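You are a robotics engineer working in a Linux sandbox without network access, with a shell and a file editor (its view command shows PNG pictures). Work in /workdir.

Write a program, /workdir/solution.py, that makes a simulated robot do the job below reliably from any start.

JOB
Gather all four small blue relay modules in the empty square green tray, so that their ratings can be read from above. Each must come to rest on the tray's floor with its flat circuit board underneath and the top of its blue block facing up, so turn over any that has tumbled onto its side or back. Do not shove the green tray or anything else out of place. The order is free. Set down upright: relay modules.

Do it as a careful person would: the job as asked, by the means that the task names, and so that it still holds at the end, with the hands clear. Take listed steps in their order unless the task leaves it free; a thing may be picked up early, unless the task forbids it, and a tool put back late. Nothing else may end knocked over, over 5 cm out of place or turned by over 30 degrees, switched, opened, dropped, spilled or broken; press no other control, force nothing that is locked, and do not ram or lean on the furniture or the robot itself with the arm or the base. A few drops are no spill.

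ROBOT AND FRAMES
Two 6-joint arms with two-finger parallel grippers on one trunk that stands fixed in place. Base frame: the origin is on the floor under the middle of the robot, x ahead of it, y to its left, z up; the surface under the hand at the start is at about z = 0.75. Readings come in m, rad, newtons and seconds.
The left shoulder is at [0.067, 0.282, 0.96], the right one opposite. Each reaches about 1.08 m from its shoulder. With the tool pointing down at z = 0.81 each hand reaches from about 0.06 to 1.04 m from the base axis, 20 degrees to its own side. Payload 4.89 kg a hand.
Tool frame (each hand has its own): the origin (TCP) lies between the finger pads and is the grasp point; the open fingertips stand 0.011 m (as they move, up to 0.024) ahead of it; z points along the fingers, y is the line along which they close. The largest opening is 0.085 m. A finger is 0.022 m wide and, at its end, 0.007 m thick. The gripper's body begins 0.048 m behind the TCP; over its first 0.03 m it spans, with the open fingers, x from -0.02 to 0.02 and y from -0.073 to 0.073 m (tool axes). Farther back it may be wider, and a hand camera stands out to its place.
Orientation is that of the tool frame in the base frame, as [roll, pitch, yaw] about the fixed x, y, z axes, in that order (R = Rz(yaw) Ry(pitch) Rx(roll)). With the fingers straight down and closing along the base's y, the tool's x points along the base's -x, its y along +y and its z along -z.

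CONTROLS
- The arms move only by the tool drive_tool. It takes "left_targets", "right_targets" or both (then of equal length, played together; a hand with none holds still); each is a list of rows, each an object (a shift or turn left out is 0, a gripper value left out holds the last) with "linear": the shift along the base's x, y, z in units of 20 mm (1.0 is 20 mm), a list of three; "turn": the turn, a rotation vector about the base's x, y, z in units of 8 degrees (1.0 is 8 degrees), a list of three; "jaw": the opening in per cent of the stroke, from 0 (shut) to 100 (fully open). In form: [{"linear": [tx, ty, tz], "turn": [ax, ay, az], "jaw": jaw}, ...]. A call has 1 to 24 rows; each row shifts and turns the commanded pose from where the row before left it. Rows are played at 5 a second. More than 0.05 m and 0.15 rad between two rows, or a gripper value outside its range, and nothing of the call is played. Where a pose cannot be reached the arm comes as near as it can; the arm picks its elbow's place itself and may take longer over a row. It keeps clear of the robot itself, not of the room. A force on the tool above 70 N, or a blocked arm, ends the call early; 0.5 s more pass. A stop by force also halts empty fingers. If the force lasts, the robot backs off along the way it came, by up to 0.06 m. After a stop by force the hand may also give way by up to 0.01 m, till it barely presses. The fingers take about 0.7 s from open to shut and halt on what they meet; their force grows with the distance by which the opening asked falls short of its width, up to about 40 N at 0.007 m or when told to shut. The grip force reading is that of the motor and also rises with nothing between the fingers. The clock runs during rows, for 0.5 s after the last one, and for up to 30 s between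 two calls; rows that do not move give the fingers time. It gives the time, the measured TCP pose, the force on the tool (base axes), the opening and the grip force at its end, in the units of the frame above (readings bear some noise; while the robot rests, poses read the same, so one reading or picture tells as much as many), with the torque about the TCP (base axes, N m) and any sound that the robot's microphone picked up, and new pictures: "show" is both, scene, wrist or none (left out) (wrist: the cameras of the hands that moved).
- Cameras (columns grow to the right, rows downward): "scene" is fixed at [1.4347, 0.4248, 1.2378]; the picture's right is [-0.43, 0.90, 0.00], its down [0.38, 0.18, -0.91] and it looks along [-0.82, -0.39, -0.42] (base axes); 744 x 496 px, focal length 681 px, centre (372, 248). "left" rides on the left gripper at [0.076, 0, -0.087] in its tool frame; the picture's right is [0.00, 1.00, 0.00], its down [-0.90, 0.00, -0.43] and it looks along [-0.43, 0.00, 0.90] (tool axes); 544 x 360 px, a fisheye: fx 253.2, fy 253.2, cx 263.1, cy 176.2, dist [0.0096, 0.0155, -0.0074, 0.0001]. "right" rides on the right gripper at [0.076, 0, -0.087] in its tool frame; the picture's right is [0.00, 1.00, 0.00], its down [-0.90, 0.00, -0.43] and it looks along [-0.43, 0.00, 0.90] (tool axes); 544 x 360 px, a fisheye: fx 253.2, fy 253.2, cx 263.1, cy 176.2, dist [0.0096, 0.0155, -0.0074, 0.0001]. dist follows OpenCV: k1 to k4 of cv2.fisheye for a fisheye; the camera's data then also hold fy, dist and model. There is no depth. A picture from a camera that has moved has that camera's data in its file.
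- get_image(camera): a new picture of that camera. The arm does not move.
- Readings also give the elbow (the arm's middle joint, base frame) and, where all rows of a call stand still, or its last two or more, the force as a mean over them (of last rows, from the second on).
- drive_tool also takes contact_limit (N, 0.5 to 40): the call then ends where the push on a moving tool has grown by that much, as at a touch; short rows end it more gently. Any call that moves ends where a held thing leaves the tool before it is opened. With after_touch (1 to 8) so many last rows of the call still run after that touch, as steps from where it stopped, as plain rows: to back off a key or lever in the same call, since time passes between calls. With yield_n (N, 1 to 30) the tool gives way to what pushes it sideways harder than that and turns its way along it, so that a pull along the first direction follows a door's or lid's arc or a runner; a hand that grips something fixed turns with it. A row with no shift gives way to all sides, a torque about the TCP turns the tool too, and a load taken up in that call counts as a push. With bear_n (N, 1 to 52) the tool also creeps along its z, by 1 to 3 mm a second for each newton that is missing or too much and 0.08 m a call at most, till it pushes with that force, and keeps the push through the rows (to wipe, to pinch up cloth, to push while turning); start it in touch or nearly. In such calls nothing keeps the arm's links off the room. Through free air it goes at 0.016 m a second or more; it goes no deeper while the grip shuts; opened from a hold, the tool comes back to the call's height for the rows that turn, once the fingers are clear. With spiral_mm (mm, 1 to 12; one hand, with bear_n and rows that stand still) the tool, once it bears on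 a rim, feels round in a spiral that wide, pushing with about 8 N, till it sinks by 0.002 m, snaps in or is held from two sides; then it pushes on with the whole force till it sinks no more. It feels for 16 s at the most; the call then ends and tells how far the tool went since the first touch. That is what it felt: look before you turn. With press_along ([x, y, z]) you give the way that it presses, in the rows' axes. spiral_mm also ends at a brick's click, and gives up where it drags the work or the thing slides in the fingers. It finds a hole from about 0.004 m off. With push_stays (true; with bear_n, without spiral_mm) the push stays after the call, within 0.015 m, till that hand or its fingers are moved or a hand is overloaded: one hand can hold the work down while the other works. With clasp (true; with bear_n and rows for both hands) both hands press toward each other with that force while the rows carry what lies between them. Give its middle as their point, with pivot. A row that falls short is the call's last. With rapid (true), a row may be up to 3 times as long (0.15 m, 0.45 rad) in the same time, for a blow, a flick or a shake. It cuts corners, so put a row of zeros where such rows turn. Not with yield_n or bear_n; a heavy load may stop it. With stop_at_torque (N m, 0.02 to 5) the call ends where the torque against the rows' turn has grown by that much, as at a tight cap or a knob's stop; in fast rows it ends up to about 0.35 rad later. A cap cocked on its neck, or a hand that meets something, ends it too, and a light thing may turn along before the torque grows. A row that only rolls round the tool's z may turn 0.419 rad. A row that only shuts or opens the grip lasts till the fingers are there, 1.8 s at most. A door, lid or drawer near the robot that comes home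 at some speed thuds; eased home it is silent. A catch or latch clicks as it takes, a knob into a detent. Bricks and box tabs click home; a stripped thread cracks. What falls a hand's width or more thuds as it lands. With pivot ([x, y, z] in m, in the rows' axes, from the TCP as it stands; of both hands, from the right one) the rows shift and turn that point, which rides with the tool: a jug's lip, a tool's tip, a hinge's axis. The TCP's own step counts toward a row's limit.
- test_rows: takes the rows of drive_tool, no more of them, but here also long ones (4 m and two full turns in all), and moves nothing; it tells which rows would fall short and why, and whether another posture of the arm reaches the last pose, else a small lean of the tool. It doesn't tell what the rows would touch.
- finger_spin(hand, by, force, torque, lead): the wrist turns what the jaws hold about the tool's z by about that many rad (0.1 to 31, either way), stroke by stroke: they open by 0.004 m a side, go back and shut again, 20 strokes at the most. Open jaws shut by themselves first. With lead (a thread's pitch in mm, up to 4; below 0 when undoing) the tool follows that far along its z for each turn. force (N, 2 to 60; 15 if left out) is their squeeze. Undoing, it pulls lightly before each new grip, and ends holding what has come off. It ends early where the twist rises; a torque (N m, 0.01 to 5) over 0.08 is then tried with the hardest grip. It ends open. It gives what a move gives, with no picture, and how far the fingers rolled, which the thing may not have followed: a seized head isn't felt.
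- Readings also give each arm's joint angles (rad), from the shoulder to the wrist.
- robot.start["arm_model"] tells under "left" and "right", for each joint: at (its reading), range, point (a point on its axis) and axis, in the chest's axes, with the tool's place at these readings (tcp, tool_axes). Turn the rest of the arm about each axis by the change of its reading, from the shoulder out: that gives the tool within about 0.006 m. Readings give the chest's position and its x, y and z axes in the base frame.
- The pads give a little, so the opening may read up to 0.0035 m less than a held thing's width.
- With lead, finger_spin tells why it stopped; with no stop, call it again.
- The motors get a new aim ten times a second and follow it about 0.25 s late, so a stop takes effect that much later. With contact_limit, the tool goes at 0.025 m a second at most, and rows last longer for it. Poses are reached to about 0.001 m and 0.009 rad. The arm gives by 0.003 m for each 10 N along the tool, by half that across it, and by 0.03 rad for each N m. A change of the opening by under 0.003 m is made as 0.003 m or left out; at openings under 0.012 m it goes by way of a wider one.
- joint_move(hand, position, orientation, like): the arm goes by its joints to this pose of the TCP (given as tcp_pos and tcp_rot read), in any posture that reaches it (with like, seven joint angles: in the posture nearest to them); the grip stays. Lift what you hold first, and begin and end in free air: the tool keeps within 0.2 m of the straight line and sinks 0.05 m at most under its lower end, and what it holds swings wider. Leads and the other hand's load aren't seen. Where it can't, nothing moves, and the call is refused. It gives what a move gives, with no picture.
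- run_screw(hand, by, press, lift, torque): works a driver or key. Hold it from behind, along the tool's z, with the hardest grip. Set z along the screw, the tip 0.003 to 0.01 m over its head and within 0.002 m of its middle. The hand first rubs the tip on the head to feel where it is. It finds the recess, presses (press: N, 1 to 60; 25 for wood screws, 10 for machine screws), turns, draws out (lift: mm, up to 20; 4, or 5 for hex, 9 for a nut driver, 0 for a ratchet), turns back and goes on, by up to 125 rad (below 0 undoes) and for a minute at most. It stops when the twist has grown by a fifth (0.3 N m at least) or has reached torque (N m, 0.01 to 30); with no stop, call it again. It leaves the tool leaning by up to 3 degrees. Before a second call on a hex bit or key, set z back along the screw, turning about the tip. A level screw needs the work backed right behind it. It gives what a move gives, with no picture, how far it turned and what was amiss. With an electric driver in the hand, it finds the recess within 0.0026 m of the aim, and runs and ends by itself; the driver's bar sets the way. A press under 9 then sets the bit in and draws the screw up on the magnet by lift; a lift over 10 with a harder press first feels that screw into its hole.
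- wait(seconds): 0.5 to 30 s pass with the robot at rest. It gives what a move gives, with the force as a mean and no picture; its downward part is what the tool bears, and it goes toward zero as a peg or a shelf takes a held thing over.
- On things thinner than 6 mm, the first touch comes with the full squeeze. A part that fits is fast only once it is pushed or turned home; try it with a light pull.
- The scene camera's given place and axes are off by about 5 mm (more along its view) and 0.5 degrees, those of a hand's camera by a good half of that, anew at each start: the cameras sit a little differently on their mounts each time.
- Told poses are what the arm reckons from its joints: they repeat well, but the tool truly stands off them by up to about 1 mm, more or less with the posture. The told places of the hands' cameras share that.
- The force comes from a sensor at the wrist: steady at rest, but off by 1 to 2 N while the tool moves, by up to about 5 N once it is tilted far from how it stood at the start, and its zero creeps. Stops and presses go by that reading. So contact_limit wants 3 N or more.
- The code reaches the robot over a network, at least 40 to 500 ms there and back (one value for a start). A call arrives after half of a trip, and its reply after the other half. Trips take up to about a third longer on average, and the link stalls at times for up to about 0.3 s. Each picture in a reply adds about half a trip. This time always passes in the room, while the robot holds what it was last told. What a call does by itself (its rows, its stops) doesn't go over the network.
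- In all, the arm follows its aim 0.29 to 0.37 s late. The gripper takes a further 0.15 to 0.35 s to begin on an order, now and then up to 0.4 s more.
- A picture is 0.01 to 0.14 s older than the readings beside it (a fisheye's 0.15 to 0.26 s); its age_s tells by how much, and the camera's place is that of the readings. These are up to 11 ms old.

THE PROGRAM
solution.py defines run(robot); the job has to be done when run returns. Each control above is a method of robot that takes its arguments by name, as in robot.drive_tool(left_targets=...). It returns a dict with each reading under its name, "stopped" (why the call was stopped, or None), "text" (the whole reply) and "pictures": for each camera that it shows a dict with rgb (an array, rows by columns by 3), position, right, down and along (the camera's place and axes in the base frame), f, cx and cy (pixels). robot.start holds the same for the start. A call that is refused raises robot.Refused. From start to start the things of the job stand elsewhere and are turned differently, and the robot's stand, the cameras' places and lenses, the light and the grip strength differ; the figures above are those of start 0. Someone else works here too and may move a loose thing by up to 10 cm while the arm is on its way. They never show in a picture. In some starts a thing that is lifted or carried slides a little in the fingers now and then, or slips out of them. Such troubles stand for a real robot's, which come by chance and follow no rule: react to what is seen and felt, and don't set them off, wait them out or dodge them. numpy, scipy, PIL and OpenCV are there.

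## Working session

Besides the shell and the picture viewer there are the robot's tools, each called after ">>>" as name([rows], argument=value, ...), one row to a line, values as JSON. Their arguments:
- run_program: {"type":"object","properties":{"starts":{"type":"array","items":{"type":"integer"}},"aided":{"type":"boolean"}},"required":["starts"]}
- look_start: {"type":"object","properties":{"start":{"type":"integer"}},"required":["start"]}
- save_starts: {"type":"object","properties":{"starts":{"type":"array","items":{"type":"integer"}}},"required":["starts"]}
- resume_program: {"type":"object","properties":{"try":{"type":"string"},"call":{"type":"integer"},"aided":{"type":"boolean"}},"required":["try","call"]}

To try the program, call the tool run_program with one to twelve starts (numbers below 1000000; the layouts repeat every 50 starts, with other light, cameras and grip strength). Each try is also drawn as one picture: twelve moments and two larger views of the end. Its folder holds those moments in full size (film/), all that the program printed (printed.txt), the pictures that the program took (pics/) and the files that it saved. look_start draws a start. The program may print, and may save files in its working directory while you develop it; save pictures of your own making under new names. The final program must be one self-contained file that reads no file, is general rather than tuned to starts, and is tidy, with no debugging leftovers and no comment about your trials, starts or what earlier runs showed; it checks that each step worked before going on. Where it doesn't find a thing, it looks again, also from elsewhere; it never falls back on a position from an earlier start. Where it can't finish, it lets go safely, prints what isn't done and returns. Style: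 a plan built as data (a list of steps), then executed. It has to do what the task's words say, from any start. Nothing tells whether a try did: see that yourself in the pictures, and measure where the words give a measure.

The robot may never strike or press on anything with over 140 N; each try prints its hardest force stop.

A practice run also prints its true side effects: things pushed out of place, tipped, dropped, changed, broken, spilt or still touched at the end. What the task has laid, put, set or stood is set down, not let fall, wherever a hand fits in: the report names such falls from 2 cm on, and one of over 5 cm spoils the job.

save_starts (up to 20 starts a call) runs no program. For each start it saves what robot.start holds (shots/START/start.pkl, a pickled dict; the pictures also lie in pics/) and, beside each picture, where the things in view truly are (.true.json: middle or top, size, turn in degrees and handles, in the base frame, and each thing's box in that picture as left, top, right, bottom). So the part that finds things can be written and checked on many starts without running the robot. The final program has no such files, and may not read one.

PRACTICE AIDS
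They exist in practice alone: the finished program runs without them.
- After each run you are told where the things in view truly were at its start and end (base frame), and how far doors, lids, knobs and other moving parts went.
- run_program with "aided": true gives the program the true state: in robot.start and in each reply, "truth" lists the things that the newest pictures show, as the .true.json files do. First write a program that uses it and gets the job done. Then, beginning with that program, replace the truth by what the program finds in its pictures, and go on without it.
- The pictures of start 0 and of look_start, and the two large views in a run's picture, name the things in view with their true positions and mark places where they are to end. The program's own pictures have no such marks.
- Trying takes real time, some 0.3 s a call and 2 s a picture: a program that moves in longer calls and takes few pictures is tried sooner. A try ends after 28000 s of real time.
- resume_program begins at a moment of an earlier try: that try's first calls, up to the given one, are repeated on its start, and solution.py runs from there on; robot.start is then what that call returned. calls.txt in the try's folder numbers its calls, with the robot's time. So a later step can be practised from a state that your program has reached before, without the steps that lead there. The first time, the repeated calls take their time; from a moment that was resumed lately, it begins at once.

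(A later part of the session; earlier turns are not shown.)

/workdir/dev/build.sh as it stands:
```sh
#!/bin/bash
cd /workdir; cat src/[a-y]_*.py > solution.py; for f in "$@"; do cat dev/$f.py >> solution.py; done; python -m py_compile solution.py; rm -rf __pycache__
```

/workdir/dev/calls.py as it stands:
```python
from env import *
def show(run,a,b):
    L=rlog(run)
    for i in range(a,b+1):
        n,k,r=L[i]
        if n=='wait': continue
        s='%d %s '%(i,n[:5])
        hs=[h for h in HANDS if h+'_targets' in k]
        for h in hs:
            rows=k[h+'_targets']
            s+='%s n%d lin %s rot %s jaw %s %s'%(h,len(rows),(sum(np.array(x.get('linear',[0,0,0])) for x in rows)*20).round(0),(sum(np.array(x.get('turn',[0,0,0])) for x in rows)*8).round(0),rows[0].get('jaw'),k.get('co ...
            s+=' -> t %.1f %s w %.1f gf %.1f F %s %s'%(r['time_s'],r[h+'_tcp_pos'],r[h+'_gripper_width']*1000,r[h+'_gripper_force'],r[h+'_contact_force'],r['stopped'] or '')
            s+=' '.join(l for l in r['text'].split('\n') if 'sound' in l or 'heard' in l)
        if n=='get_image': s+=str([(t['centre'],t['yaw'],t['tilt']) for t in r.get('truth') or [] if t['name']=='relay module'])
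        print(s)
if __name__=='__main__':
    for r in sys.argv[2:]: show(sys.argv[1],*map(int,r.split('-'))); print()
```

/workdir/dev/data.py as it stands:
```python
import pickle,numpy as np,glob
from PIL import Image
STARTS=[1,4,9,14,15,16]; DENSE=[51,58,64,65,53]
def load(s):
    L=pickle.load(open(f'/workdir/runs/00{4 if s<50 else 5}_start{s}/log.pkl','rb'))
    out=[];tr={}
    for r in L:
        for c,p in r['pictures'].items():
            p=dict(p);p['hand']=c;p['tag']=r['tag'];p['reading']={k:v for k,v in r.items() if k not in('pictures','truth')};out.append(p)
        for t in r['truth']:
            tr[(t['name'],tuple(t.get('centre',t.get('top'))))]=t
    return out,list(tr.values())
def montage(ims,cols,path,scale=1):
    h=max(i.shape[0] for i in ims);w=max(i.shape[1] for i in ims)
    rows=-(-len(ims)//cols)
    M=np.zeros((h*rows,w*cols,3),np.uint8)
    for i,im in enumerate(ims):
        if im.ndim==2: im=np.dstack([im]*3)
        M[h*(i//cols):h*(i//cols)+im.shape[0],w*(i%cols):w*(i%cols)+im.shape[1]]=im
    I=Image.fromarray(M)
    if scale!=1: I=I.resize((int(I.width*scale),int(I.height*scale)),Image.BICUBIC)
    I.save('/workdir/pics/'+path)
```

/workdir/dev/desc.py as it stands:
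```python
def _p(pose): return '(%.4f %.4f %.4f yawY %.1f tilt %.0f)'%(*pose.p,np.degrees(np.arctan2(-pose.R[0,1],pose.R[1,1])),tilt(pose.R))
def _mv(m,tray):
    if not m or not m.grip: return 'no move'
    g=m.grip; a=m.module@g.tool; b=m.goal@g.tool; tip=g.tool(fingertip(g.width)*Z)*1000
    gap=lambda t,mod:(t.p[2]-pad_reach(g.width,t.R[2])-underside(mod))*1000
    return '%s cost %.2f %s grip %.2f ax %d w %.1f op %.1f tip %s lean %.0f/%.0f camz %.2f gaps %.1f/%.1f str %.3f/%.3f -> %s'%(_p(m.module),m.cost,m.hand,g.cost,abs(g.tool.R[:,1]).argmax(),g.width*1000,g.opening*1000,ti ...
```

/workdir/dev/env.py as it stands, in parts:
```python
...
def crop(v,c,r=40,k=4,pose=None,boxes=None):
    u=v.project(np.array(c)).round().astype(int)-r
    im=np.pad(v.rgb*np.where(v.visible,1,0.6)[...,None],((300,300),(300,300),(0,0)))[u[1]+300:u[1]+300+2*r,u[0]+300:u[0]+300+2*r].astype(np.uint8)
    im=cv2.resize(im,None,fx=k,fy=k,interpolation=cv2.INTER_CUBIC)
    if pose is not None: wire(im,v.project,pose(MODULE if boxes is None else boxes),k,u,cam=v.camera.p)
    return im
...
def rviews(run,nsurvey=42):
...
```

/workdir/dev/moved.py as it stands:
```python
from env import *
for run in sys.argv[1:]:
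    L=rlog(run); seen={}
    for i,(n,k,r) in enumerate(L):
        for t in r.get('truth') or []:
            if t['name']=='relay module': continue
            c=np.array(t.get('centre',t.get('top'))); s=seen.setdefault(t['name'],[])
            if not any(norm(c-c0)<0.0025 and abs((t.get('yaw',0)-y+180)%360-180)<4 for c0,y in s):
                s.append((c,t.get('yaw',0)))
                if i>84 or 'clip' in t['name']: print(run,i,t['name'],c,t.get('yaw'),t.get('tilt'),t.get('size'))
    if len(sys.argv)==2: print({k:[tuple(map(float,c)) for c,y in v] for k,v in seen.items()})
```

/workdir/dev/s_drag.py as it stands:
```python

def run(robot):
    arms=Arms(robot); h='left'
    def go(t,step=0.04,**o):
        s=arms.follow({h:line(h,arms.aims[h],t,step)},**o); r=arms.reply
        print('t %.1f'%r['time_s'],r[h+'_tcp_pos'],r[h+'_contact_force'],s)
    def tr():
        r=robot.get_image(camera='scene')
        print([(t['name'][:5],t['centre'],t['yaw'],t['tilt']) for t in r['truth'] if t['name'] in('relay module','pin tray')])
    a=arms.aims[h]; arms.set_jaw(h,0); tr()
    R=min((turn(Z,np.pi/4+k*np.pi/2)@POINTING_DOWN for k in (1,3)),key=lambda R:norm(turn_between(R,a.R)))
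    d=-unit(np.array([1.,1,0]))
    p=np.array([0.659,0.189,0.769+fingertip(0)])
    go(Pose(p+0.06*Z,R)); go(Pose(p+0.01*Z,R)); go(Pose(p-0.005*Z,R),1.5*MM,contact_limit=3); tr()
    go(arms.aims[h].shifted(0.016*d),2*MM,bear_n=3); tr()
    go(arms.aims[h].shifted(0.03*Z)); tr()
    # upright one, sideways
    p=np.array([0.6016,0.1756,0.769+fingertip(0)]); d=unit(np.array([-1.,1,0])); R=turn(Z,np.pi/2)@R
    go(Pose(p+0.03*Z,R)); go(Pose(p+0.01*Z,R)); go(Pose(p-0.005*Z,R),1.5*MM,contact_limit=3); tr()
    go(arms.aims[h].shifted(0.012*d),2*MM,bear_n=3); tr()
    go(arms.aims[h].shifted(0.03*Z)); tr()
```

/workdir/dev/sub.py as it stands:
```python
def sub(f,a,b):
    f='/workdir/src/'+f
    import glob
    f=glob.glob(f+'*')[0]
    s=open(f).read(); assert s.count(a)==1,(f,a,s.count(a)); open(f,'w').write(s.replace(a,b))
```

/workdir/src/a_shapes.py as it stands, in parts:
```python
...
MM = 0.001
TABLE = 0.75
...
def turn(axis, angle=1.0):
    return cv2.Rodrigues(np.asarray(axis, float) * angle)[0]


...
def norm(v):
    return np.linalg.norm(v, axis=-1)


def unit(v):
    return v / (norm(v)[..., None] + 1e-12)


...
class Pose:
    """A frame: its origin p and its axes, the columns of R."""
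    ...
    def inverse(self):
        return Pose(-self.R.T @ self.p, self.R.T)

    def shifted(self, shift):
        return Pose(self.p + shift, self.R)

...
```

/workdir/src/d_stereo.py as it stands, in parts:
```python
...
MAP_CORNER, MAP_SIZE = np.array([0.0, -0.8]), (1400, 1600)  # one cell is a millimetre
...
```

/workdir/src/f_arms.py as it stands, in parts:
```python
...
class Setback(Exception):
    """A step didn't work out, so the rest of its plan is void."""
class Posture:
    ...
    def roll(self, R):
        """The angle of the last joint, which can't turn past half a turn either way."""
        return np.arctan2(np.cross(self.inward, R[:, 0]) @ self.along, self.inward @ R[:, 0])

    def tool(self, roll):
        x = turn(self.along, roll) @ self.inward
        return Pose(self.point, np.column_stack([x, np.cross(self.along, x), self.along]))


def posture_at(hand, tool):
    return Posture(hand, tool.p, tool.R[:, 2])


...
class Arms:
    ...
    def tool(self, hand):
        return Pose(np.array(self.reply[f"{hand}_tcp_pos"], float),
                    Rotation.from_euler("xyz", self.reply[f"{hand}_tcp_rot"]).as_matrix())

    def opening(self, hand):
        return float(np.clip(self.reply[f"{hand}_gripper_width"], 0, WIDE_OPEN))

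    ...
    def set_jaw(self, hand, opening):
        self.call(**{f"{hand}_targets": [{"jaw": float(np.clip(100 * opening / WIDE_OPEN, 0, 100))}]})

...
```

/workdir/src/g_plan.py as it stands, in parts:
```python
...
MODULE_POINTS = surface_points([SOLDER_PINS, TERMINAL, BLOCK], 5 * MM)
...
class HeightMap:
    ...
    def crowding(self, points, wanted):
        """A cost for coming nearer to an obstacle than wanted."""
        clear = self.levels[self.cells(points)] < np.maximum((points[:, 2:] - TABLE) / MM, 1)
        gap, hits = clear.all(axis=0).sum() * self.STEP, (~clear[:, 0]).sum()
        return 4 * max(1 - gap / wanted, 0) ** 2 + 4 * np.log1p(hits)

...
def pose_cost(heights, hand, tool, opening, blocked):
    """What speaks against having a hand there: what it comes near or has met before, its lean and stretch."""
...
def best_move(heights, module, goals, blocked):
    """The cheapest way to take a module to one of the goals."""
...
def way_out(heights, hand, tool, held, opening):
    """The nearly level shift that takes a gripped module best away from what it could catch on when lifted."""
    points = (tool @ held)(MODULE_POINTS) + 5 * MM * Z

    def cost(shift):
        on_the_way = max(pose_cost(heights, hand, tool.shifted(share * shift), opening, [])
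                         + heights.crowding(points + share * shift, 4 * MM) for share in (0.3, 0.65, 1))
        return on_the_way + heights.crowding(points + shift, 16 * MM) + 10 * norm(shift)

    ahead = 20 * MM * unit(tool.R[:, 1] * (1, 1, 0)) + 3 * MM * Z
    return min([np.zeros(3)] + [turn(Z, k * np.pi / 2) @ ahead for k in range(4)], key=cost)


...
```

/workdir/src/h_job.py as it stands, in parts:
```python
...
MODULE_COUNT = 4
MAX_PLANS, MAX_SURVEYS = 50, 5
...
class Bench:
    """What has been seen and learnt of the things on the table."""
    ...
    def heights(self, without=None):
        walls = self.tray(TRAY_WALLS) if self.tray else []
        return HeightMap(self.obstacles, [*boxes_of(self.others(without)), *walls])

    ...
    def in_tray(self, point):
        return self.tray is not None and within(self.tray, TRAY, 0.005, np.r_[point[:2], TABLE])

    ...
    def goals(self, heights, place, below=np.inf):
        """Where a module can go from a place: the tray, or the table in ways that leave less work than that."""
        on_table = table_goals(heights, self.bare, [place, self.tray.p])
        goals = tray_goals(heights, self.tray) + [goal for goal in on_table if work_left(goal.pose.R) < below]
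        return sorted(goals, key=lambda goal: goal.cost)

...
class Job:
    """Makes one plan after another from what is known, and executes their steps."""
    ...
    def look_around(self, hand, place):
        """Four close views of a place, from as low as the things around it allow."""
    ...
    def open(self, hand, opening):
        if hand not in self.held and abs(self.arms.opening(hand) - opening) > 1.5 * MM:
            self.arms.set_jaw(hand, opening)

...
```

```bash
cd /workdir/dev; sed -i "s/if t\['name'\] in('relay module','pin tray')\]/if 'centre' in t and t['name'] in('relay module','pin tray')]/" s_drag.py; ./build.sh s_drag; OMP_NUM_THREADS=1 python moved.py 008_start0 008_start15 008_start51 008_start59 008_start64 008_start66 2>&1 | grep -E "relay tray|clip"; python calls.py 008_start0 198-214; python calls.py 008_start15 148-164; grep -n "draw_out\|MOVE" ../runs/008_start0/notes.txt ../runs/008_start15/notes.txt | grep right | cut -c1-200
```

```text
008_start0 29 paper clip [ 0.791 -0.237  0.75 ] -135.0 0 [0.061, 0.008, 0.001]
008_start0 211 relay tray [ 0.908 -0.277  0.78 ] -47.0 0 [0.214, 0.141, 0.059]
008_start0 212 relay tray [ 0.91  -0.274  0.78 ] -50.0 0 [0.214, 0.141, 0.059]
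008_start15 13 paper clip [ 0.756 -0.202  0.75 ] -135.0 0 [0.061, 0.008, 0.001]
008_start15 161 relay tray [ 0.886 -0.233  0.786] -55.0 4 [0.214, 0.141, 0.059]
008_start15 162 relay tray [ 0.885 -0.231  0.78 ] -56.0 0 [0.214, 0.141, 0.059]
008_start51 29 paper clip [ 0.826 -0.272  0.75 ] -135.0 0 [0.061, 0.008, 0.001]
008_start51 283 relay tray [ 0.943 -0.312  0.78 ] -47.0 0 [0.214, 0.141, 0.059]
008_start51 284 relay tray [ 0.945 -0.309  0.78 ] -50.0 0 [0.214, 0.141, 0.059]
008_start59 29 paper clip [ 0.826 -0.272  0.75 ] -135.0 0 [0.061, 0.008, 0.001]
008_start59 248 relay tray [ 0.943 -0.312  0.78 ] -47.0 0 [0.214, 0.141, 0.059]
008_start59 249 relay tray [ 0.945 -0.309  0.78 ] -50.0 0 [0.214, 0.141, 0.059]
008_start64 29 paper clip [ 0.826 -0.272  0.75 ] -135.0 0 [0.061, 0.008, 0.001]
008_start64 213 relay tray [ 0.957 -0.301  0.78 ] -56.0 0 [0.214, 0.141, 0.059]
008_start66 13 paper clip [ 0.756 -0.202  0.75 ] -135.0 0 [0.061, 0.008, 0.001]
008_start66 249 relay tray [ 0.872 -0.242  0.78 ] -47.0 0 [0.214, 0.141, 0.059]
008_start66 250 relay tray [ 0.875 -0.238  0.78 ] -50.0 0 [0.214, 0.141, 0.059]
198 get_i [([0.841, -0.247, 0.762], -51.0, 0), ([0.606, 0.011, 0.758], -139.0, 94), ([0.638, 0.138, 0.761], 135.0, 0), ([0.692, 0.144, 0.761], 135.0, 0)]
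199 drive right n3 lin [-110.   -5.    0.] rot [ 0. -0.  0.] jaw None  -> t 275.5 [0.7814, -0.192, 0.8903] w 85.3 gf 0.1 F [-0.3, -0.6, -0.2] 
201 get_i [([0.841, -0.247, 0.762], -51.0, 0), ([0.606, 0.011, 0.758], -139.0, 94), ([0.638, 0.138, 0.761], 135.0, 0), ([0.692, 0.144, 0.761], 135.0, 0)]
202 drive right n1 lin [0 0 0] rot [0 0 0] jaw 35.29411764705882  -> t 286.2 [0.7819, -0.1916, 0.8903] w 29.6 gf 0.0 F [0.1, -0.7, 0.5] 
203 drive right n7 lin [ 53. -60.  -8.] rot [  5.  -2. -53.] jaw None  -> t 288.4 [0.8354, -0.2523, 0.8818] w 29.6 gf 0.1 F [-0.1, -0.3, -0.4] 
204 drive right n1 lin [ -0.   0. -30.] rot [ 0.  0. -0.] jaw None  -> t 289.4 [0.8352, -0.252, 0.8518] w 29.6 gf 0.0 F [0.1, -0.2, 0.1] 
205 drive right n11 lin [ -0.  -0. -41.] rot [ 0.  0. -0.] jaw None 4.0 -> t 292.2 [0.8354, -0.252, 0.811] w 29.6 gf 0.0 F [-0.7, 0.0, 0.5] 
207 get_i [([0.841, -0.247, 0.762], -51.0, 0), ([0.606, 0.011, 0.758], -139.0, 94), ([0.638, 0.138, 0.761], 135.0, 0), ([0.692, 0.144, 0.761], 135.0, 0)]
208 drive right n1 lin [ 1.  2. -0.] rot [0. 0. 0.] jaw None  -> t 294.2 [0.836, -0.2491, 0.8111] w 29.6 gf 0.2 F [-0.1, -0.3, 0.2] 
209 drive right n12 lin [  0.   0. -28.] rot [ 0.  0. -0.] jaw None 4.0 -> t 297.3 [0.8359, -0.2498, 0.7835] w 29.6 gf 0.1 F [-0.5, -0.9, 0.1] 
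210 drive right n1 lin [0 0 0] rot [0 0 0] jaw 0.0  -> t 298.5 [0.8359, -0.2498, 0.7835] w 15.2 gf 39.6 F [-0.6, -0.9, 0.1] 
211 drive right n7 lin [-15. -13.   3.] rot [ 0.  0. -0.] jaw None 4.0 -> t 300.7 [0.8208, -0.2629, 0.7858] w 15.2 gf 40.0 F [-0.4, 1.1, 0.1] 
212 drive right n4 lin [ 0.  0. 28.] rot [ 0.  0. -0.] jaw None  -> t 302.1 [0.821, -0.2629, 0.8145] w 15.2 gf 39.8 F [-0.2, -0.7, -0.3] 
213 drive right n1 lin [ 0.  0. 37.] rot [ 0.  0. -0.] jaw None  -> t 303.2 [0.8205, -0.2627, 0.8519] w 15.2 gf 39.7 F [0.0, -0.6, -0.1] 
214 drive right n21 lin [-164.  369.  -27.] rot [0. 0. 6.] jaw None  -> t 308.0 [0.6565, 0.107, 0.8235] w 15.2 gf 39.9 F [1.1, -0.5, -0.3] 

148 get_i [([0.806, -0.212, 0.762], -51.0, 0), ([0.571, 0.046, 0.758], -139.0, 94), ([0.779, 0.114, 0.759], -38.0, 0), ([0.632, 0.204, 0.761], 135.0, 0)]
149 drive right n3 lin [-110.  -11.    0.] rot [-0. -0.  0.] jaw None  -> t 230.5 [0.7455, -0.1574, 0.8896] w 85.3 gf 0.0 F [0.6, -0.1, 0.8] 
151 get_i [([0.806, -0.212, 0.762], -51.0, 0), ([0.571, 0.046, 0.758], -139.0, 94), ([0.779, 0.114, 0.759], -38.0, 0), ([0.632, 0.204, 0.761], 135.0, 0)]
152 drive right n1 lin [0 0 0] rot [0 0 0] jaw 25.882352941176464  -> t 244.4 [0.7456, -0.1573, 0.8898] w 21.6 gf 0.1 F [0.4, 0.0, 0.9] 
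153 drive right n8 lin [ 55. -59.  -8.] rot [  5.  -2. -57.] jaw None  -> t 246.9 [0.8007, -0.2157, 0.8813] w 21.6 gf 0.1 F [0.3, -0.1, 0.6] 
154 drive right n1 lin [  0.  -0. -30.] rot [-0. -0.  0.] jaw None  -> t 248.1 [0.801, -0.2156, 0.8514] w 21.6 gf 0.1 F [0.4, -0.5, 1.1] 
155 drive right n11 lin [ -0.  -0. -41.] rot [-0. -0.  0.] jaw None 4.0 -> t 251.2 [0.8013, -0.2157, 0.8111] w 21.6 gf 0.0 F [0.1, -0.1, 1.0] 
157 get_i [([0.806, -0.212, 0.762], -51.0, 0), ([0.571, 0.046, 0.758], -139.0, 94), ([0.779, 0.114, 0.759], -38.0, 0), ([0.632, 0.204, 0.761], 135.0, 0)]
158 drive right n1 lin [-0. -1. -0.] rot [ 0. -0.  0.] jaw None  -> t 254.1 [0.8006, -0.2172, 0.8111] w 21.6 gf 0.0 F [0.0, -0.5, 0.9] 
159 drive right n12 lin [  0.   0. -28.] rot [ 0.  0. -0.] jaw None 4.0 -> t 257.4 [0.8007, -0.2174, 0.783] w 21.6 gf 0.1 F [0.0, -0.4, 1.0] 
160 drive right n1 lin [0 0 0] rot [0 0 0] jaw 0.0  -> t 259.0 [0.8007, -0.2174, 0.783] w 15.2 gf 40.9 F [0.3, -0.3, 1.3] 
161 drive right n4 lin [ 0.  0. 28.] rot [ 0.  0. -0.] jaw None  -> t 260.8 [0.8007, -0.2174, 0.8111] w 15.2 gf 41.0 F [0.5, -0.3, -0.3] 
162 drive right n2 lin [ 0.  0. 52.] rot [ 0.  0. -0.] jaw None  -> t 262.1 [0.8006, -0.2176, 0.8625] w 15.2 gf 40.9 F [0.3, -0.3, 0.1] 
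163 drive right n22 lin [-205.  383.  -38.] rot [ 0. -0.  6.] jaw None  -> t 267.5 [0.5961, 0.1659, 0.8252] w 15.2 gf 40.4 F [0.5, -0.7, 0.4] 
164 drive right n1 lin [-0. -0. -5.] rot [-0.  0.  0.] jaw None  -> t 268.6 [0.5959, 0.1658, 0.8193] w 15.2 gf 40.7 F [0.2, -0.3, 1.3] 

../runs/008_start0/notes.txt:29: 133   164 MOVE (0.5443 -0.0076 0.7587 yawY 99.6 tilt 0) cost 1.86 right grip 0.49 ax 0 w 15.0 op 30.0 tip [ 0.   2.4 -0.4] lean 22/22 camz -0.37 gaps 4.1/4.1 str 0.441
../runs/008_start0/notes.txt:32: 149   194 MOVE (0.5446 -0.0080 0.7587 yawY 99.5 tilt 0) cost 1.86 right grip 0.49 ax 0 w 15.0 op 30.0 tip [ 0.   2.4 -0.4] lean 22/22 camz -0.37 gaps 4.1/4.1 str 0.441
../runs/008_start0/notes.txt:39: 159   219 draw_out right tcp [ 0.5386 -0.026   0.7838] w 15.2 F [0.3, -1.0, -1.5] 
../runs/008_start0/notes.txt:51: 185   250 MOVE (0.8399 -0.2492 0.7610 yawY -51.3 tilt 0) cost 3.07 right grip 1.41 ax 0 w 15.0 op 22.0 tip [ 0.  -4.5 -4. ] lean 0/0 camz 0.00 gaps 4.7/4.7 str 0.686/0
../runs/008_start0/notes.txt:54: 201   277 MOVE (0.8398 -0.2481 0.7618 yawY -50.9 tilt 0) cost 3.23 right grip 0.92 ax 0 w 15.0 op 30.0 tip [ 0.  -4.1 -3.4] lean 5/5 camz -0.09 gaps 4.4/4.4 str 0.665/
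../runs/008_start0/notes.txt:61: 211   301 draw_out right tcp [ 0.8208 -0.2629  0.7858] w 15.2 F [-0.4, 1.1, 0.1] 
../runs/008_start15/notes.txt:29: 134   197 MOVE (0.8062 -0.2118 0.7610 yawY -50.6 tilt 0) cost 3.91 right grip 1.82 ax 0 w 15.0 op 22.0 tip [ 0.  -4.1 -3.4] lean 5/5 camz -0.09 gaps 4.4/4.4 str 0.640
../runs/008_start15/notes.txt:32: 151   232 MOVE (0.8059 -0.2120 0.7617 yawY -51.1 tilt 0) cost 3.91 right grip 1.82 ax 0 w 15.0 op 22.0 tip [ 0.  -4.1 -3.4] lean 5/5 camz -0.09 gaps 4.4/4.4 str 0.640
../runs/008_start15/notes.txt:39: 160   259 draw_out right tcp [ 0.8007 -0.2174  0.783 ] w 15.2 F [0.3, -0.3, 1.3] 
../runs/008_start15/notes.txt:69: 237   406 MOVE (0.5089 -0.0527 0.7587 yawY 150.1 tilt 0) cost 1.30 right grip 0.02 ax 0 w 15.0 op 30.0 tip [ 0.   3.  -2.5] lean 0/0 camz 0.00 gaps 6.2/6.2 str 0.466/
../runs/008_start15/notes.txt:76: 249   441 draw_out right tcp [ 0.5096 -0.0529  0.7809] w 15.2 F [0.1, 0.3, 1.4] 
```

>>> resume_program(try="008_start66", call=325, aided=true)

```text
start 66: the program ran to its end; ended at 533 s after 18 calls; force stops 0; side effects: relay tipped; picture: runs/010_start66/film.png
truly, at the start (base frame, m): relay module middle [0.806, -0.212, 0.762], turned -51.0 degrees; pin tray top [0.629, 0.177, 0.752], turned -135.0 degrees; relay module middle [0.571, 0.046, 0.758], turned -139.0 degrees; relay module middle [0.626, 0.059, 0.759], turned 33.0 degrees; relay module middle [0.544, 0.214, 0.759], turned 112.0 degrees; fuse carrier middle [0.602, -0.177, 0.813], turned -135.0 degrees; pulse dial middle [0.569, -0.13, 0.805], turned to -60.0 degrees (shut -120.0, open 120.0); fire button middle [0.593, -0.093, 0.797], slid to -0.0 (shut 0.0, open 0.002); auto switch middle [0.617, -0.068,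 0.8], turned to 8.0 degrees (shut 8.0, open -8.0); driver power plug middle [0.691, -0.091, 0.817], turned -135.0 degrees; coil driver middle [0.619, -0.11, 0.781], turned -135.0 degrees; arm switch middle [0.641, -0.044, 0.8], turned to 8.0 degrees (shut 8.0, open -8.0); pliers handle middle [0.572, -0.268, 0.755], turned to 0.0 degrees (shut 0.0, open 30.0); usb cable middle [0.625, -0.319, 0.782]; long-nose pliers middle [0.54, -0.28, 0.755], turned 139.0 degrees; pin tray middle [0.629, 0.177, 0.76], turned -135.0 degrees
truly, at the end (base frame, m): relay module middle [0.626, 0.149, 0.761], turned -45.0 degrees; pin tray top [0.63, 0.177, 0.752], turned -135.0 degrees; relay module middle [0.48, 0.16, 0.759], turned 149.0 degrees; relay module middle [0.649, 0.177, 0.761], turned 68.0 degrees; relay module middle [0.593, 0.184, 0.761], turned -45.0 degrees; pin tray middle [0.63, 0.177, 0.76], turned -135.0 degrees; banana plug middle [0.75, 0.046, 0.77], turned -135.0 degrees; banana plug middle [0.764, 0.059, 0.77], turned -135.0 degrees; volts dial middle [0.786, 0.071, 0.805], turned to 0.0 degrees (shut -120.0, open 120.0); arm switch middle [0.641, -0.044, 0.8], turned to 8.0 degrees (shut 8.0, open -8.0); power lead middle [0.719, -0.013, 0.786]; power lead middle [0.713, -0.022, 0.788]; steel ball middle [0.478, -0.579, 0.798], turned -135.0 degrees; supply power switch middle [0.822, 0.099, 0.78], turned to 8.0 degrees (shut 8.0, open -8.0); auto switch middle [0.617, -0.068, 0.8], turned to 8.0 degrees (shut 8.0, open -8.0); taped coil middle [0.482, -0.555, 0.789], turned -98.0 degrees
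truly, parts that move: pulse dial turns from -120 (shut) to 120 (open) degrees: -60 at the start, -60 to -60 on the way, -60 at the end; fire button slides from 0 (shut) to 2 (open) mm: -0 at the start, -0 to -0 on the way, -0 at the end; auto switch turns from 8 (shut) to -8 (open) degrees: 8 at the start, 8 to 8 on the way, 8 at the end; arm switch turns from 8 (shut) to -8 (open) degrees: 8 at the start, 8 to 8 on the way, 8 at the end; pliers handle turns from 0 (shut) to 30 (open) degrees: 0 at the start, 0 to 0 on the way, 0 at the end; volts dial turns from -120 (shut) to 120 (open) degrees: 0 at the start, 0 to 0 on the way, 0 at the end; supply power switch turns from 8 (shut) to -8 (open) degrees: 8 at the start, 8 to 8 on the way, 8 at the end
[('relay', [0.626, 0.149, 0.761], -45.0, 0), ('relay', [0.48, 0.16, 0.759], 149.0, 0), ('relay', [0.659, 0.189, 0.761], 68.0, 180), ('relay', [0.601, 0.175, 0.761], -45.0, 0), ('pin t', [0.63, 0.177, 0.76], -135.0, 0)]
t 517.1 [0.6585, 0.1891, 0.8523] [-0.2, 0.3, 0.1] None
t 518.2 [0.6588, 0.189, 0.8022] [0.3, 0.1, 0.2] None
t 520.5 [0.6587, 0.189, 0.7934] [0.0, -0.1, 1.0] stopped in row 9 (left hand): the force on the tool changed by as much as was asked; the commanded pose now lies on the row's line, as far along as the tool got
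[('relay', [0.626, 0.149, 0.761], -45.0, 0), ('relay', [0.48, 0.16, 0.759], 149.0, 0), ('relay', [0.66, 0.189, 0.761], 68.0, 180), ('relay', [0.601, 0.175, 0.761], -45.0, 0), ('pin t', [0.63, 0.177, 0.76], -135.0, 0)]
t 522.9 [0.6483, 0.1775, 0.7934] [0.7, 0.7, 2.8] None
[('relay', [0.626, 0.149, 0.761], -45.0, 0), ('relay', [0.48, 0.16, 0.759], 149.0, 0), ('relay', [0.649, 0.177, 0.761], 68.0, 180), ('relay', [0.601, 0.175, 0.761], -45.0, 0), ('pin t', [0.63, 0.177, 0.76], -135.0, 0)]
t 523.9 [0.6481, 0.1776, 0.8216] [-0.1, 0.0, -0.1] None
[('relay', [0.626, 0.149, 0.761], -45.0, 0), ('relay', [0.48, 0.16, 0.759], 149.0, 0), ('relay', [0.649, 0.177, 0.761], 68.0, 180), ('relay', [0.601, 0.175, 0.761], -45.0, 0), ('pin t', [0.63, 0.177, 0.76], -135.0, 0)]
t 527.1 [0.6008, 0.1752, 0.8218] [0.2, 0.2, 0.1] None
t 528.0 [0.6008, 0.1751, 0.8027] [0.0, 0.1, 0.1] None
t 530.4 [0.6015, 0.1757, 0.7934] [0.0, 0.0, 0.6] stopped in row 9 (left hand): the force on the tool changed by as much as was asked; the commanded pose now lies on the row's line, as far along as the tool got
[('relay', [0.626, 0.149, 0.761], -45.0, 0), ('relay', [0.48, 0.16, 0.759], 149.0, 0), ('relay', [0.649, 0.177, 0.761], 68.0, 180), ('relay', [0.601, 0.175, 0.761], -45.0, 0), ('pin t', [0.63, 0.177, 0.76], -135.0, 0)]
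t 532.4 [0.5935, 0.1839, 0.7932] [0.8, -1.3, 4.4] None
[('relay', [0.626, 0.149, 0.761], -45.0, 0), ('relay', [0.48, 0.16, 0.759], 149.0, 0), ('relay', [0.649, 0.177, 0.761], 68.0, 180), ('relay', [0.593, 0.184, 0.761], -45.0, 0), ('pin t', [0.63, 0.177, 0.76], -135.0, 0)]
t 533.4 [0.5924, 0.1839, 0.8221] [0.0, 0.3, -0.2] None
[('relay', [0.626, 0.149, 0.761], -45.0, 0), ('relay', [0.48, 0.16, 0.759], 149.0, 0), ('relay', [0.649, 0.177, 0.761], 68.0, 180), ('relay', [0.593, 0.184, 0.761], -45.0, 0), ('pin t', [0.63, 0.177, 0.76], -135.0, 0)]
```

```bash
cd /workdir/dev; cat > t27.py <<'EOF'
from env import *
V,tr=rviews('008_start0')
W=[v for v in V if 185<v.call<=207]
montage([crop(v,(0.841,-0.247,0.765),60 if i<4 else 100,5 if i<4 else 3) for i,v in enumerate(W)],'t27.png',3)
EOF
grep -n "def montage" -A8 data.py; OMP_NUM_THREADS=1 python t27.py
```

```text
13:def montage(ims,cols,path,scale=1):
14-    h=max(i.shape[0] for i in ims);w=max(i.shape[1] for i in ims)
15-    rows=-(-len(ims)//cols)
16-    M=np.zeros((h*rows,w*cols,3),np.uint8)
17-    for i,im in enumerate(ims):
18-        if im.ndim==2: im=np.dstack([im]*3)
19-        M[h*(i//cols):h*(i//cols)+im.shape[0],w*(i%cols):w*(i%cols)+im.shape[1]]=im
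20-    I=Image.fromarray(M)
21-    if scale!=1: I=I.resize((int(I.width*scale),int(I.height*scale)),Image.BICUBIC)Traceback (most recent call last):
  File "/workdir/dev/t27.py", line 4, in <module>
    montage([crop(v,(0.841,-0.247,0.765),60 if i<4 else 100,5 if i<4 else 3) for i,v in enumerate(W)],'t27.png',3)
    ~~~~~~~^^^^^^^^^^^^^^^^^^^^^^^^^^^^^^^^^^^^^^^^^^^^^^^^^^^^^^^^^^^^^^^^^^^^^^^^^^^^^^^^^^^^^^^^^^^^^^^^^^^^^^^
  File "/workdir/dev/data.py", line 15, in montage
    rows=-(-len(ims)//cols)
           ~~~~~~~~~^^~~~~
TypeError: unsupported operand type(s) for //: 'int' and 'str'
```

```bash
cd /workdir/dev; sed -i "s/,'t27.png',3)/,3,'t27.png')/" t27.py; OMP_NUM_THREADS=1 python t27.py; sed -n 21,24p data.py; ls -t ../pics | head -2
```

```text
    if scale!=1: I=I.resize((int(I.width*scale),int(I.height*scale)),Image.BICUBIC)
    I.save('/workdir/pics/'+path)
t27.png
b.png
```

View /workdir/pics/t27.png

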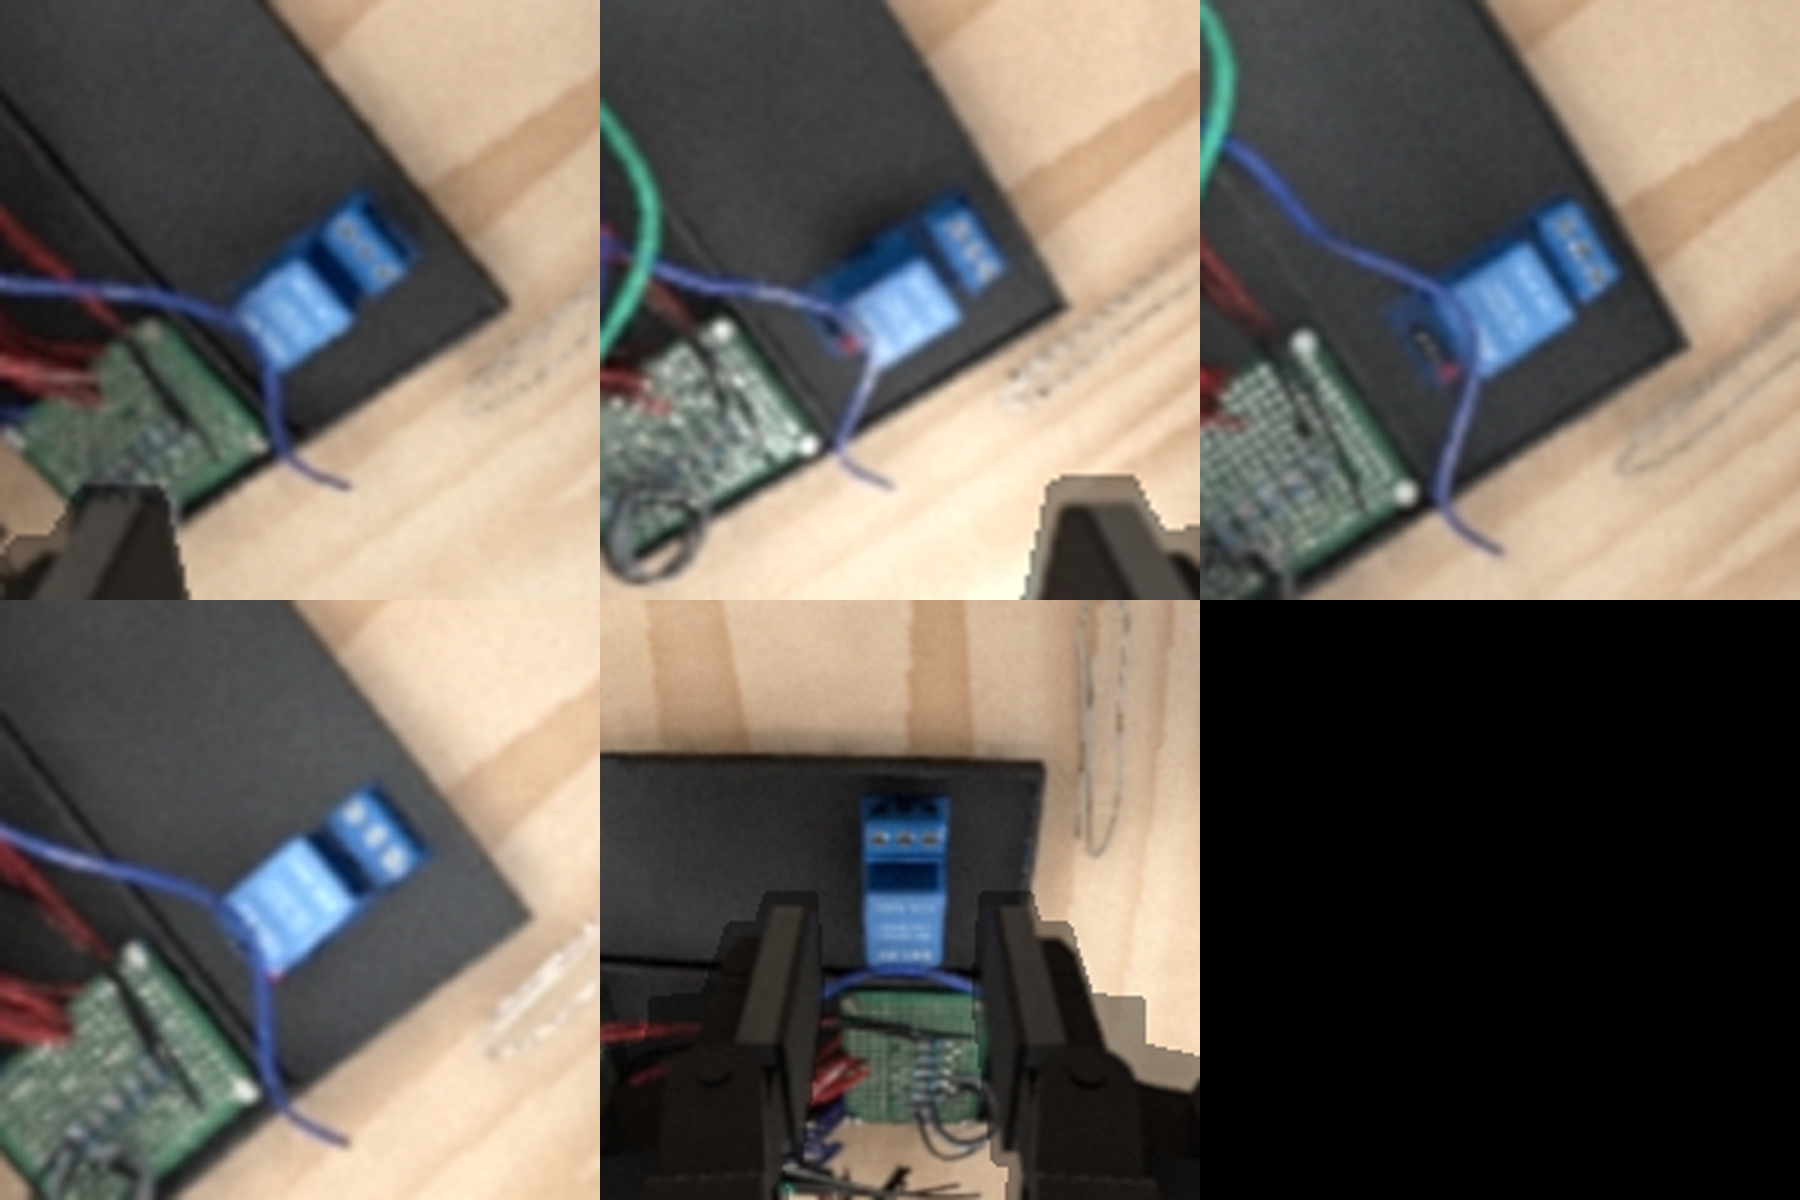

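```bash
cd /workdir/dev; cat > e.py <<'EOF'
from sub import sub
sub('g_','''    """The nearly level shift that takes a gripped module best away from what it could catch on when lifted."""
    points = (tool @ held)(MODULE_POINTS) + 5 * MM * Z

    def cost(shift):
        on_the_way = max(pose_cost(heights, hand, tool.shifted(share * shift), opening, [])
                         + heights.crowding(points + share * shift, 4 * MM) for share in (0.3, 0.65, 1))
        return on_the_way + heights.crowding(points + shift, 16 * MM) + 10 * norm(shift)

    ahead = 20 * MM * unit(tool.R[:, 1] * (1, 1, 0)) + 3 * MM * Z
    return min([np.zeros(3)] + [turn(Z, k * np.pi / 2) @ ahead for k in range(4)], key=cost)
''','''    """The short lift, straight or slanted, that takes a gripped module best away from what it could catch on."""
    points = (tool @ held)(MODULE_POINTS)

    def cost(aside):
        shifts = [share * (aside + up) for share in (0.3, 0.65, 1)]
        return (np.mean([pose_cost(heights, hand, tool.shifted(shift), opening, []) for shift in shifts])
                + heights.crowding(points + aside + up / 2, 16 * MM) + 10 * norm(aside))

    up, ahead = 14 * MM * Z, 16 * MM * unit(tool.R[:, 1] * (1, 1, 0))
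    return up + min([np.zeros(3)] + [turn(Z, k * np.pi / 2) @ ahead for k in range(4)], key=cost)
''')
EOF
python e.py; cat >> env.py <<'EOF'
def world(run,call):
    o,b,ms,t=pickle.load(open(f'/workdir/runs/{run}/world{call}.pkl','rb'))
    B=Bench(); B.obstacles=o.astype(float); B.bare=np.unpackbits(b).reshape(MAP_SIZE[::-1])>0; B.modules=[Pose(*m) for m in ms]; B.tray=Pose(*t); return B
def wcalls(run): return sorted(int(f.split('world')[-1][:-4]) for f in glob.glob(f'/workdir/runs/{run}/world*.pkl'))
__all__=[n for n in dir() if not n.startswith('__')]
EOF
cat > t28.py <<'EOF'
from env import *
import re
for d in sorted(glob.glob('/workdir/runs/008*')):
    run=d.split('/')[-1]
    ls=[l for l in open(d+'/notes.txt') if re.search(r'MOVE \(0\.8\d+ -0\.2',l)]
    c=int(ls[1].split()[0]); B=world(run,c)
    A=min(B.modules,key=lambda m:m.p[1]); H=B.heights(A)
    mv=best_move(H,A,B.goals(H,A.p),[])
    print(run,c,_mv(mv,B.tray)[:150]); print('   ',(A.R.T@way_out(H,mv.hand,A@mv.grip.tool,mv.grip.tool.inverse(),0.0152)*1000).round())
    P=A.inverse()(B.obstacles)*1000; P=P[(abs(P[:,0])<22)&(abs(P[:,1])<36)]
    for x in range(-20,20,8):
        Q=P[(P[:,0]>x)&(P[:,0]<x+8)&(P[:,1]>0)&(P[:,2]>3)]
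        if len(Q): print('      ',len(Q),np.median(Q,0).round(),end='')
    print()
EOF
OMP_NUM_THREADS=1 python t28.py
```

```text
008_start0 201 (0.8398 -0.2481 0.7618 yawY -50.9 tilt 0) cost 3.23 right grip 0.92 ax 0 w 15.0 op 30.0 tip [ 0.  -4.1 -3.4] lean 5/5 camz -0.09 gaps 4.4/4.4 str 0.66
    [  0. -16.  14.]
       7 [-16.  20.   4.]       48 [18. 15. 12.]
008_start15 151 (0.8059 -0.2120 0.7617 yawY -51.1 tilt 0) cost 3.91 right grip 1.82 ax 0 w 15.0 op 22.0 tip [ 0.  -4.1 -3.4] lean 5/5 camz -0.09 gaps 4.4/4.4 str 0.64
    [  0. -16.  14.]
       5 [-17.  21.   4.]       5 [-8. 28.  3.]       2 [-2. 29.  4.]       1 [12. 17. 21.]       75 [18. 17. 15.]
008_start51 273 (0.8772 -0.2831 0.7616 yawY -50.8 tilt 0) cost 3.34 right grip 1.44 ax 0 w 15.0 op 30.0 tip [ 0.  -4.  -2.2] lean 10/10 camz -0.17 gaps 4.6/4.6 str 0.
    [  0. -16.  14.]
       39 [-16.  22.   4.]       68 [18. 15. 13.]
008_start59 238 (0.8770 -0.2837 0.7615 yawY -51.4 tilt 0) cost 3.02 right grip 1.41 ax 0 w 15.0 op 22.0 tip [ 0.  -4.5 -4. ] lean 0/0 camz 0.00 gaps 4.7/4.7 str 0.716
    [  0. -16.  14.]
       6 [-17.  22.   4.]       1 [-6. 29.  3.]       5 [10. 34.  4.]       57 [18. 17. 12.]
008_start64 203 (0.8760 -0.2803 0.7620 yawY -51.2 tilt 0) cost 2.54 right grip 0.51 ax 0 w 15.0 op 30.0 tip [ 0.  -4.5 -4. ] lean 0/0 camz 0.00 gaps 4.7/4.7 str 0.716
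    [  0. -16.  14.]
       35 [-15.  22.   4.]       62 [17. 15. 14.]
008_start66 239 (0.8060 -0.2121 0.7618 yawY -51.1 tilt 0) cost 3.41 right grip 1.43 ax 0 w 15.0 op 30.0 tip [ 0.  -7.5 -4. ] lean 0/0 camz 0.00 gaps 4.7/4.7 str 0.659
    [  0. -16.  14.]
       29 [-17.  22.   4.]       9 [11. 20. 17.]       66 [18. 16. 16.]
```

```bash
cd /workdir/dev; cat > pile.py <<'EOF'

# ---- development: let modules fall over the tray and only record looks
_drops=[]; _cg=Job.centre_over_goal; _LIMIT=800; MAX_SURVEYS=1
def _cg2(s,h,goal):
    global MODULE_COUNT
    b=s.bench; ins=[m.p for m in b.modules if b.in_tray(m.p)]; n=len(ins)
    rng=np.random.default_rng(int(_R.t*1000))
    if b.in_tray(goal.p) and n>=1 and (_drops or n>1 or rng.random()<0.6):
        tgt=(ins+_drops)[rng.integers(n+len(_drops))]
        p=np.r_[0.8*tgt[:2]+0.2*b.tray.p[:2]+rng.normal(0,0.011,2),TABLE+0.056]
        if rng.random()<0.4: p=b.tray(np.r_[rng.uniform(-0.042,0.042,2),0.056])
        _drops.append(p)
        a=s.arms.aims[h]; r=posture_at(h,a).roll(a.R)
        R=turn(Z,np.sign(r)*rng.uniform(0,1.5))@(a@s.held[h]).R
        try:
            s.go(h,a.shifted(0.025*Z)); s.go(h,Pose(p,R)@s.held[h].inverse())
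            s.arms.set_jaw(h,s.arms.opening(h)+0.015); del s.held[h]
        except Setback: s.doubts.clear()
        _L('DROP %d'%len(_drops)); s.go(h,s.arms.aims[h].shifted(0.03*Z)); MODULE_COUNT-=1
        s.look_around(h,b.tray.p); _L('LOOKED')
        raise Setback('test drop')
    _cg(s,h,goal)
Job.centre_over_goal=_cg2
EOF
./build.sh desc trace pile rec
```

```text
(no output)
```

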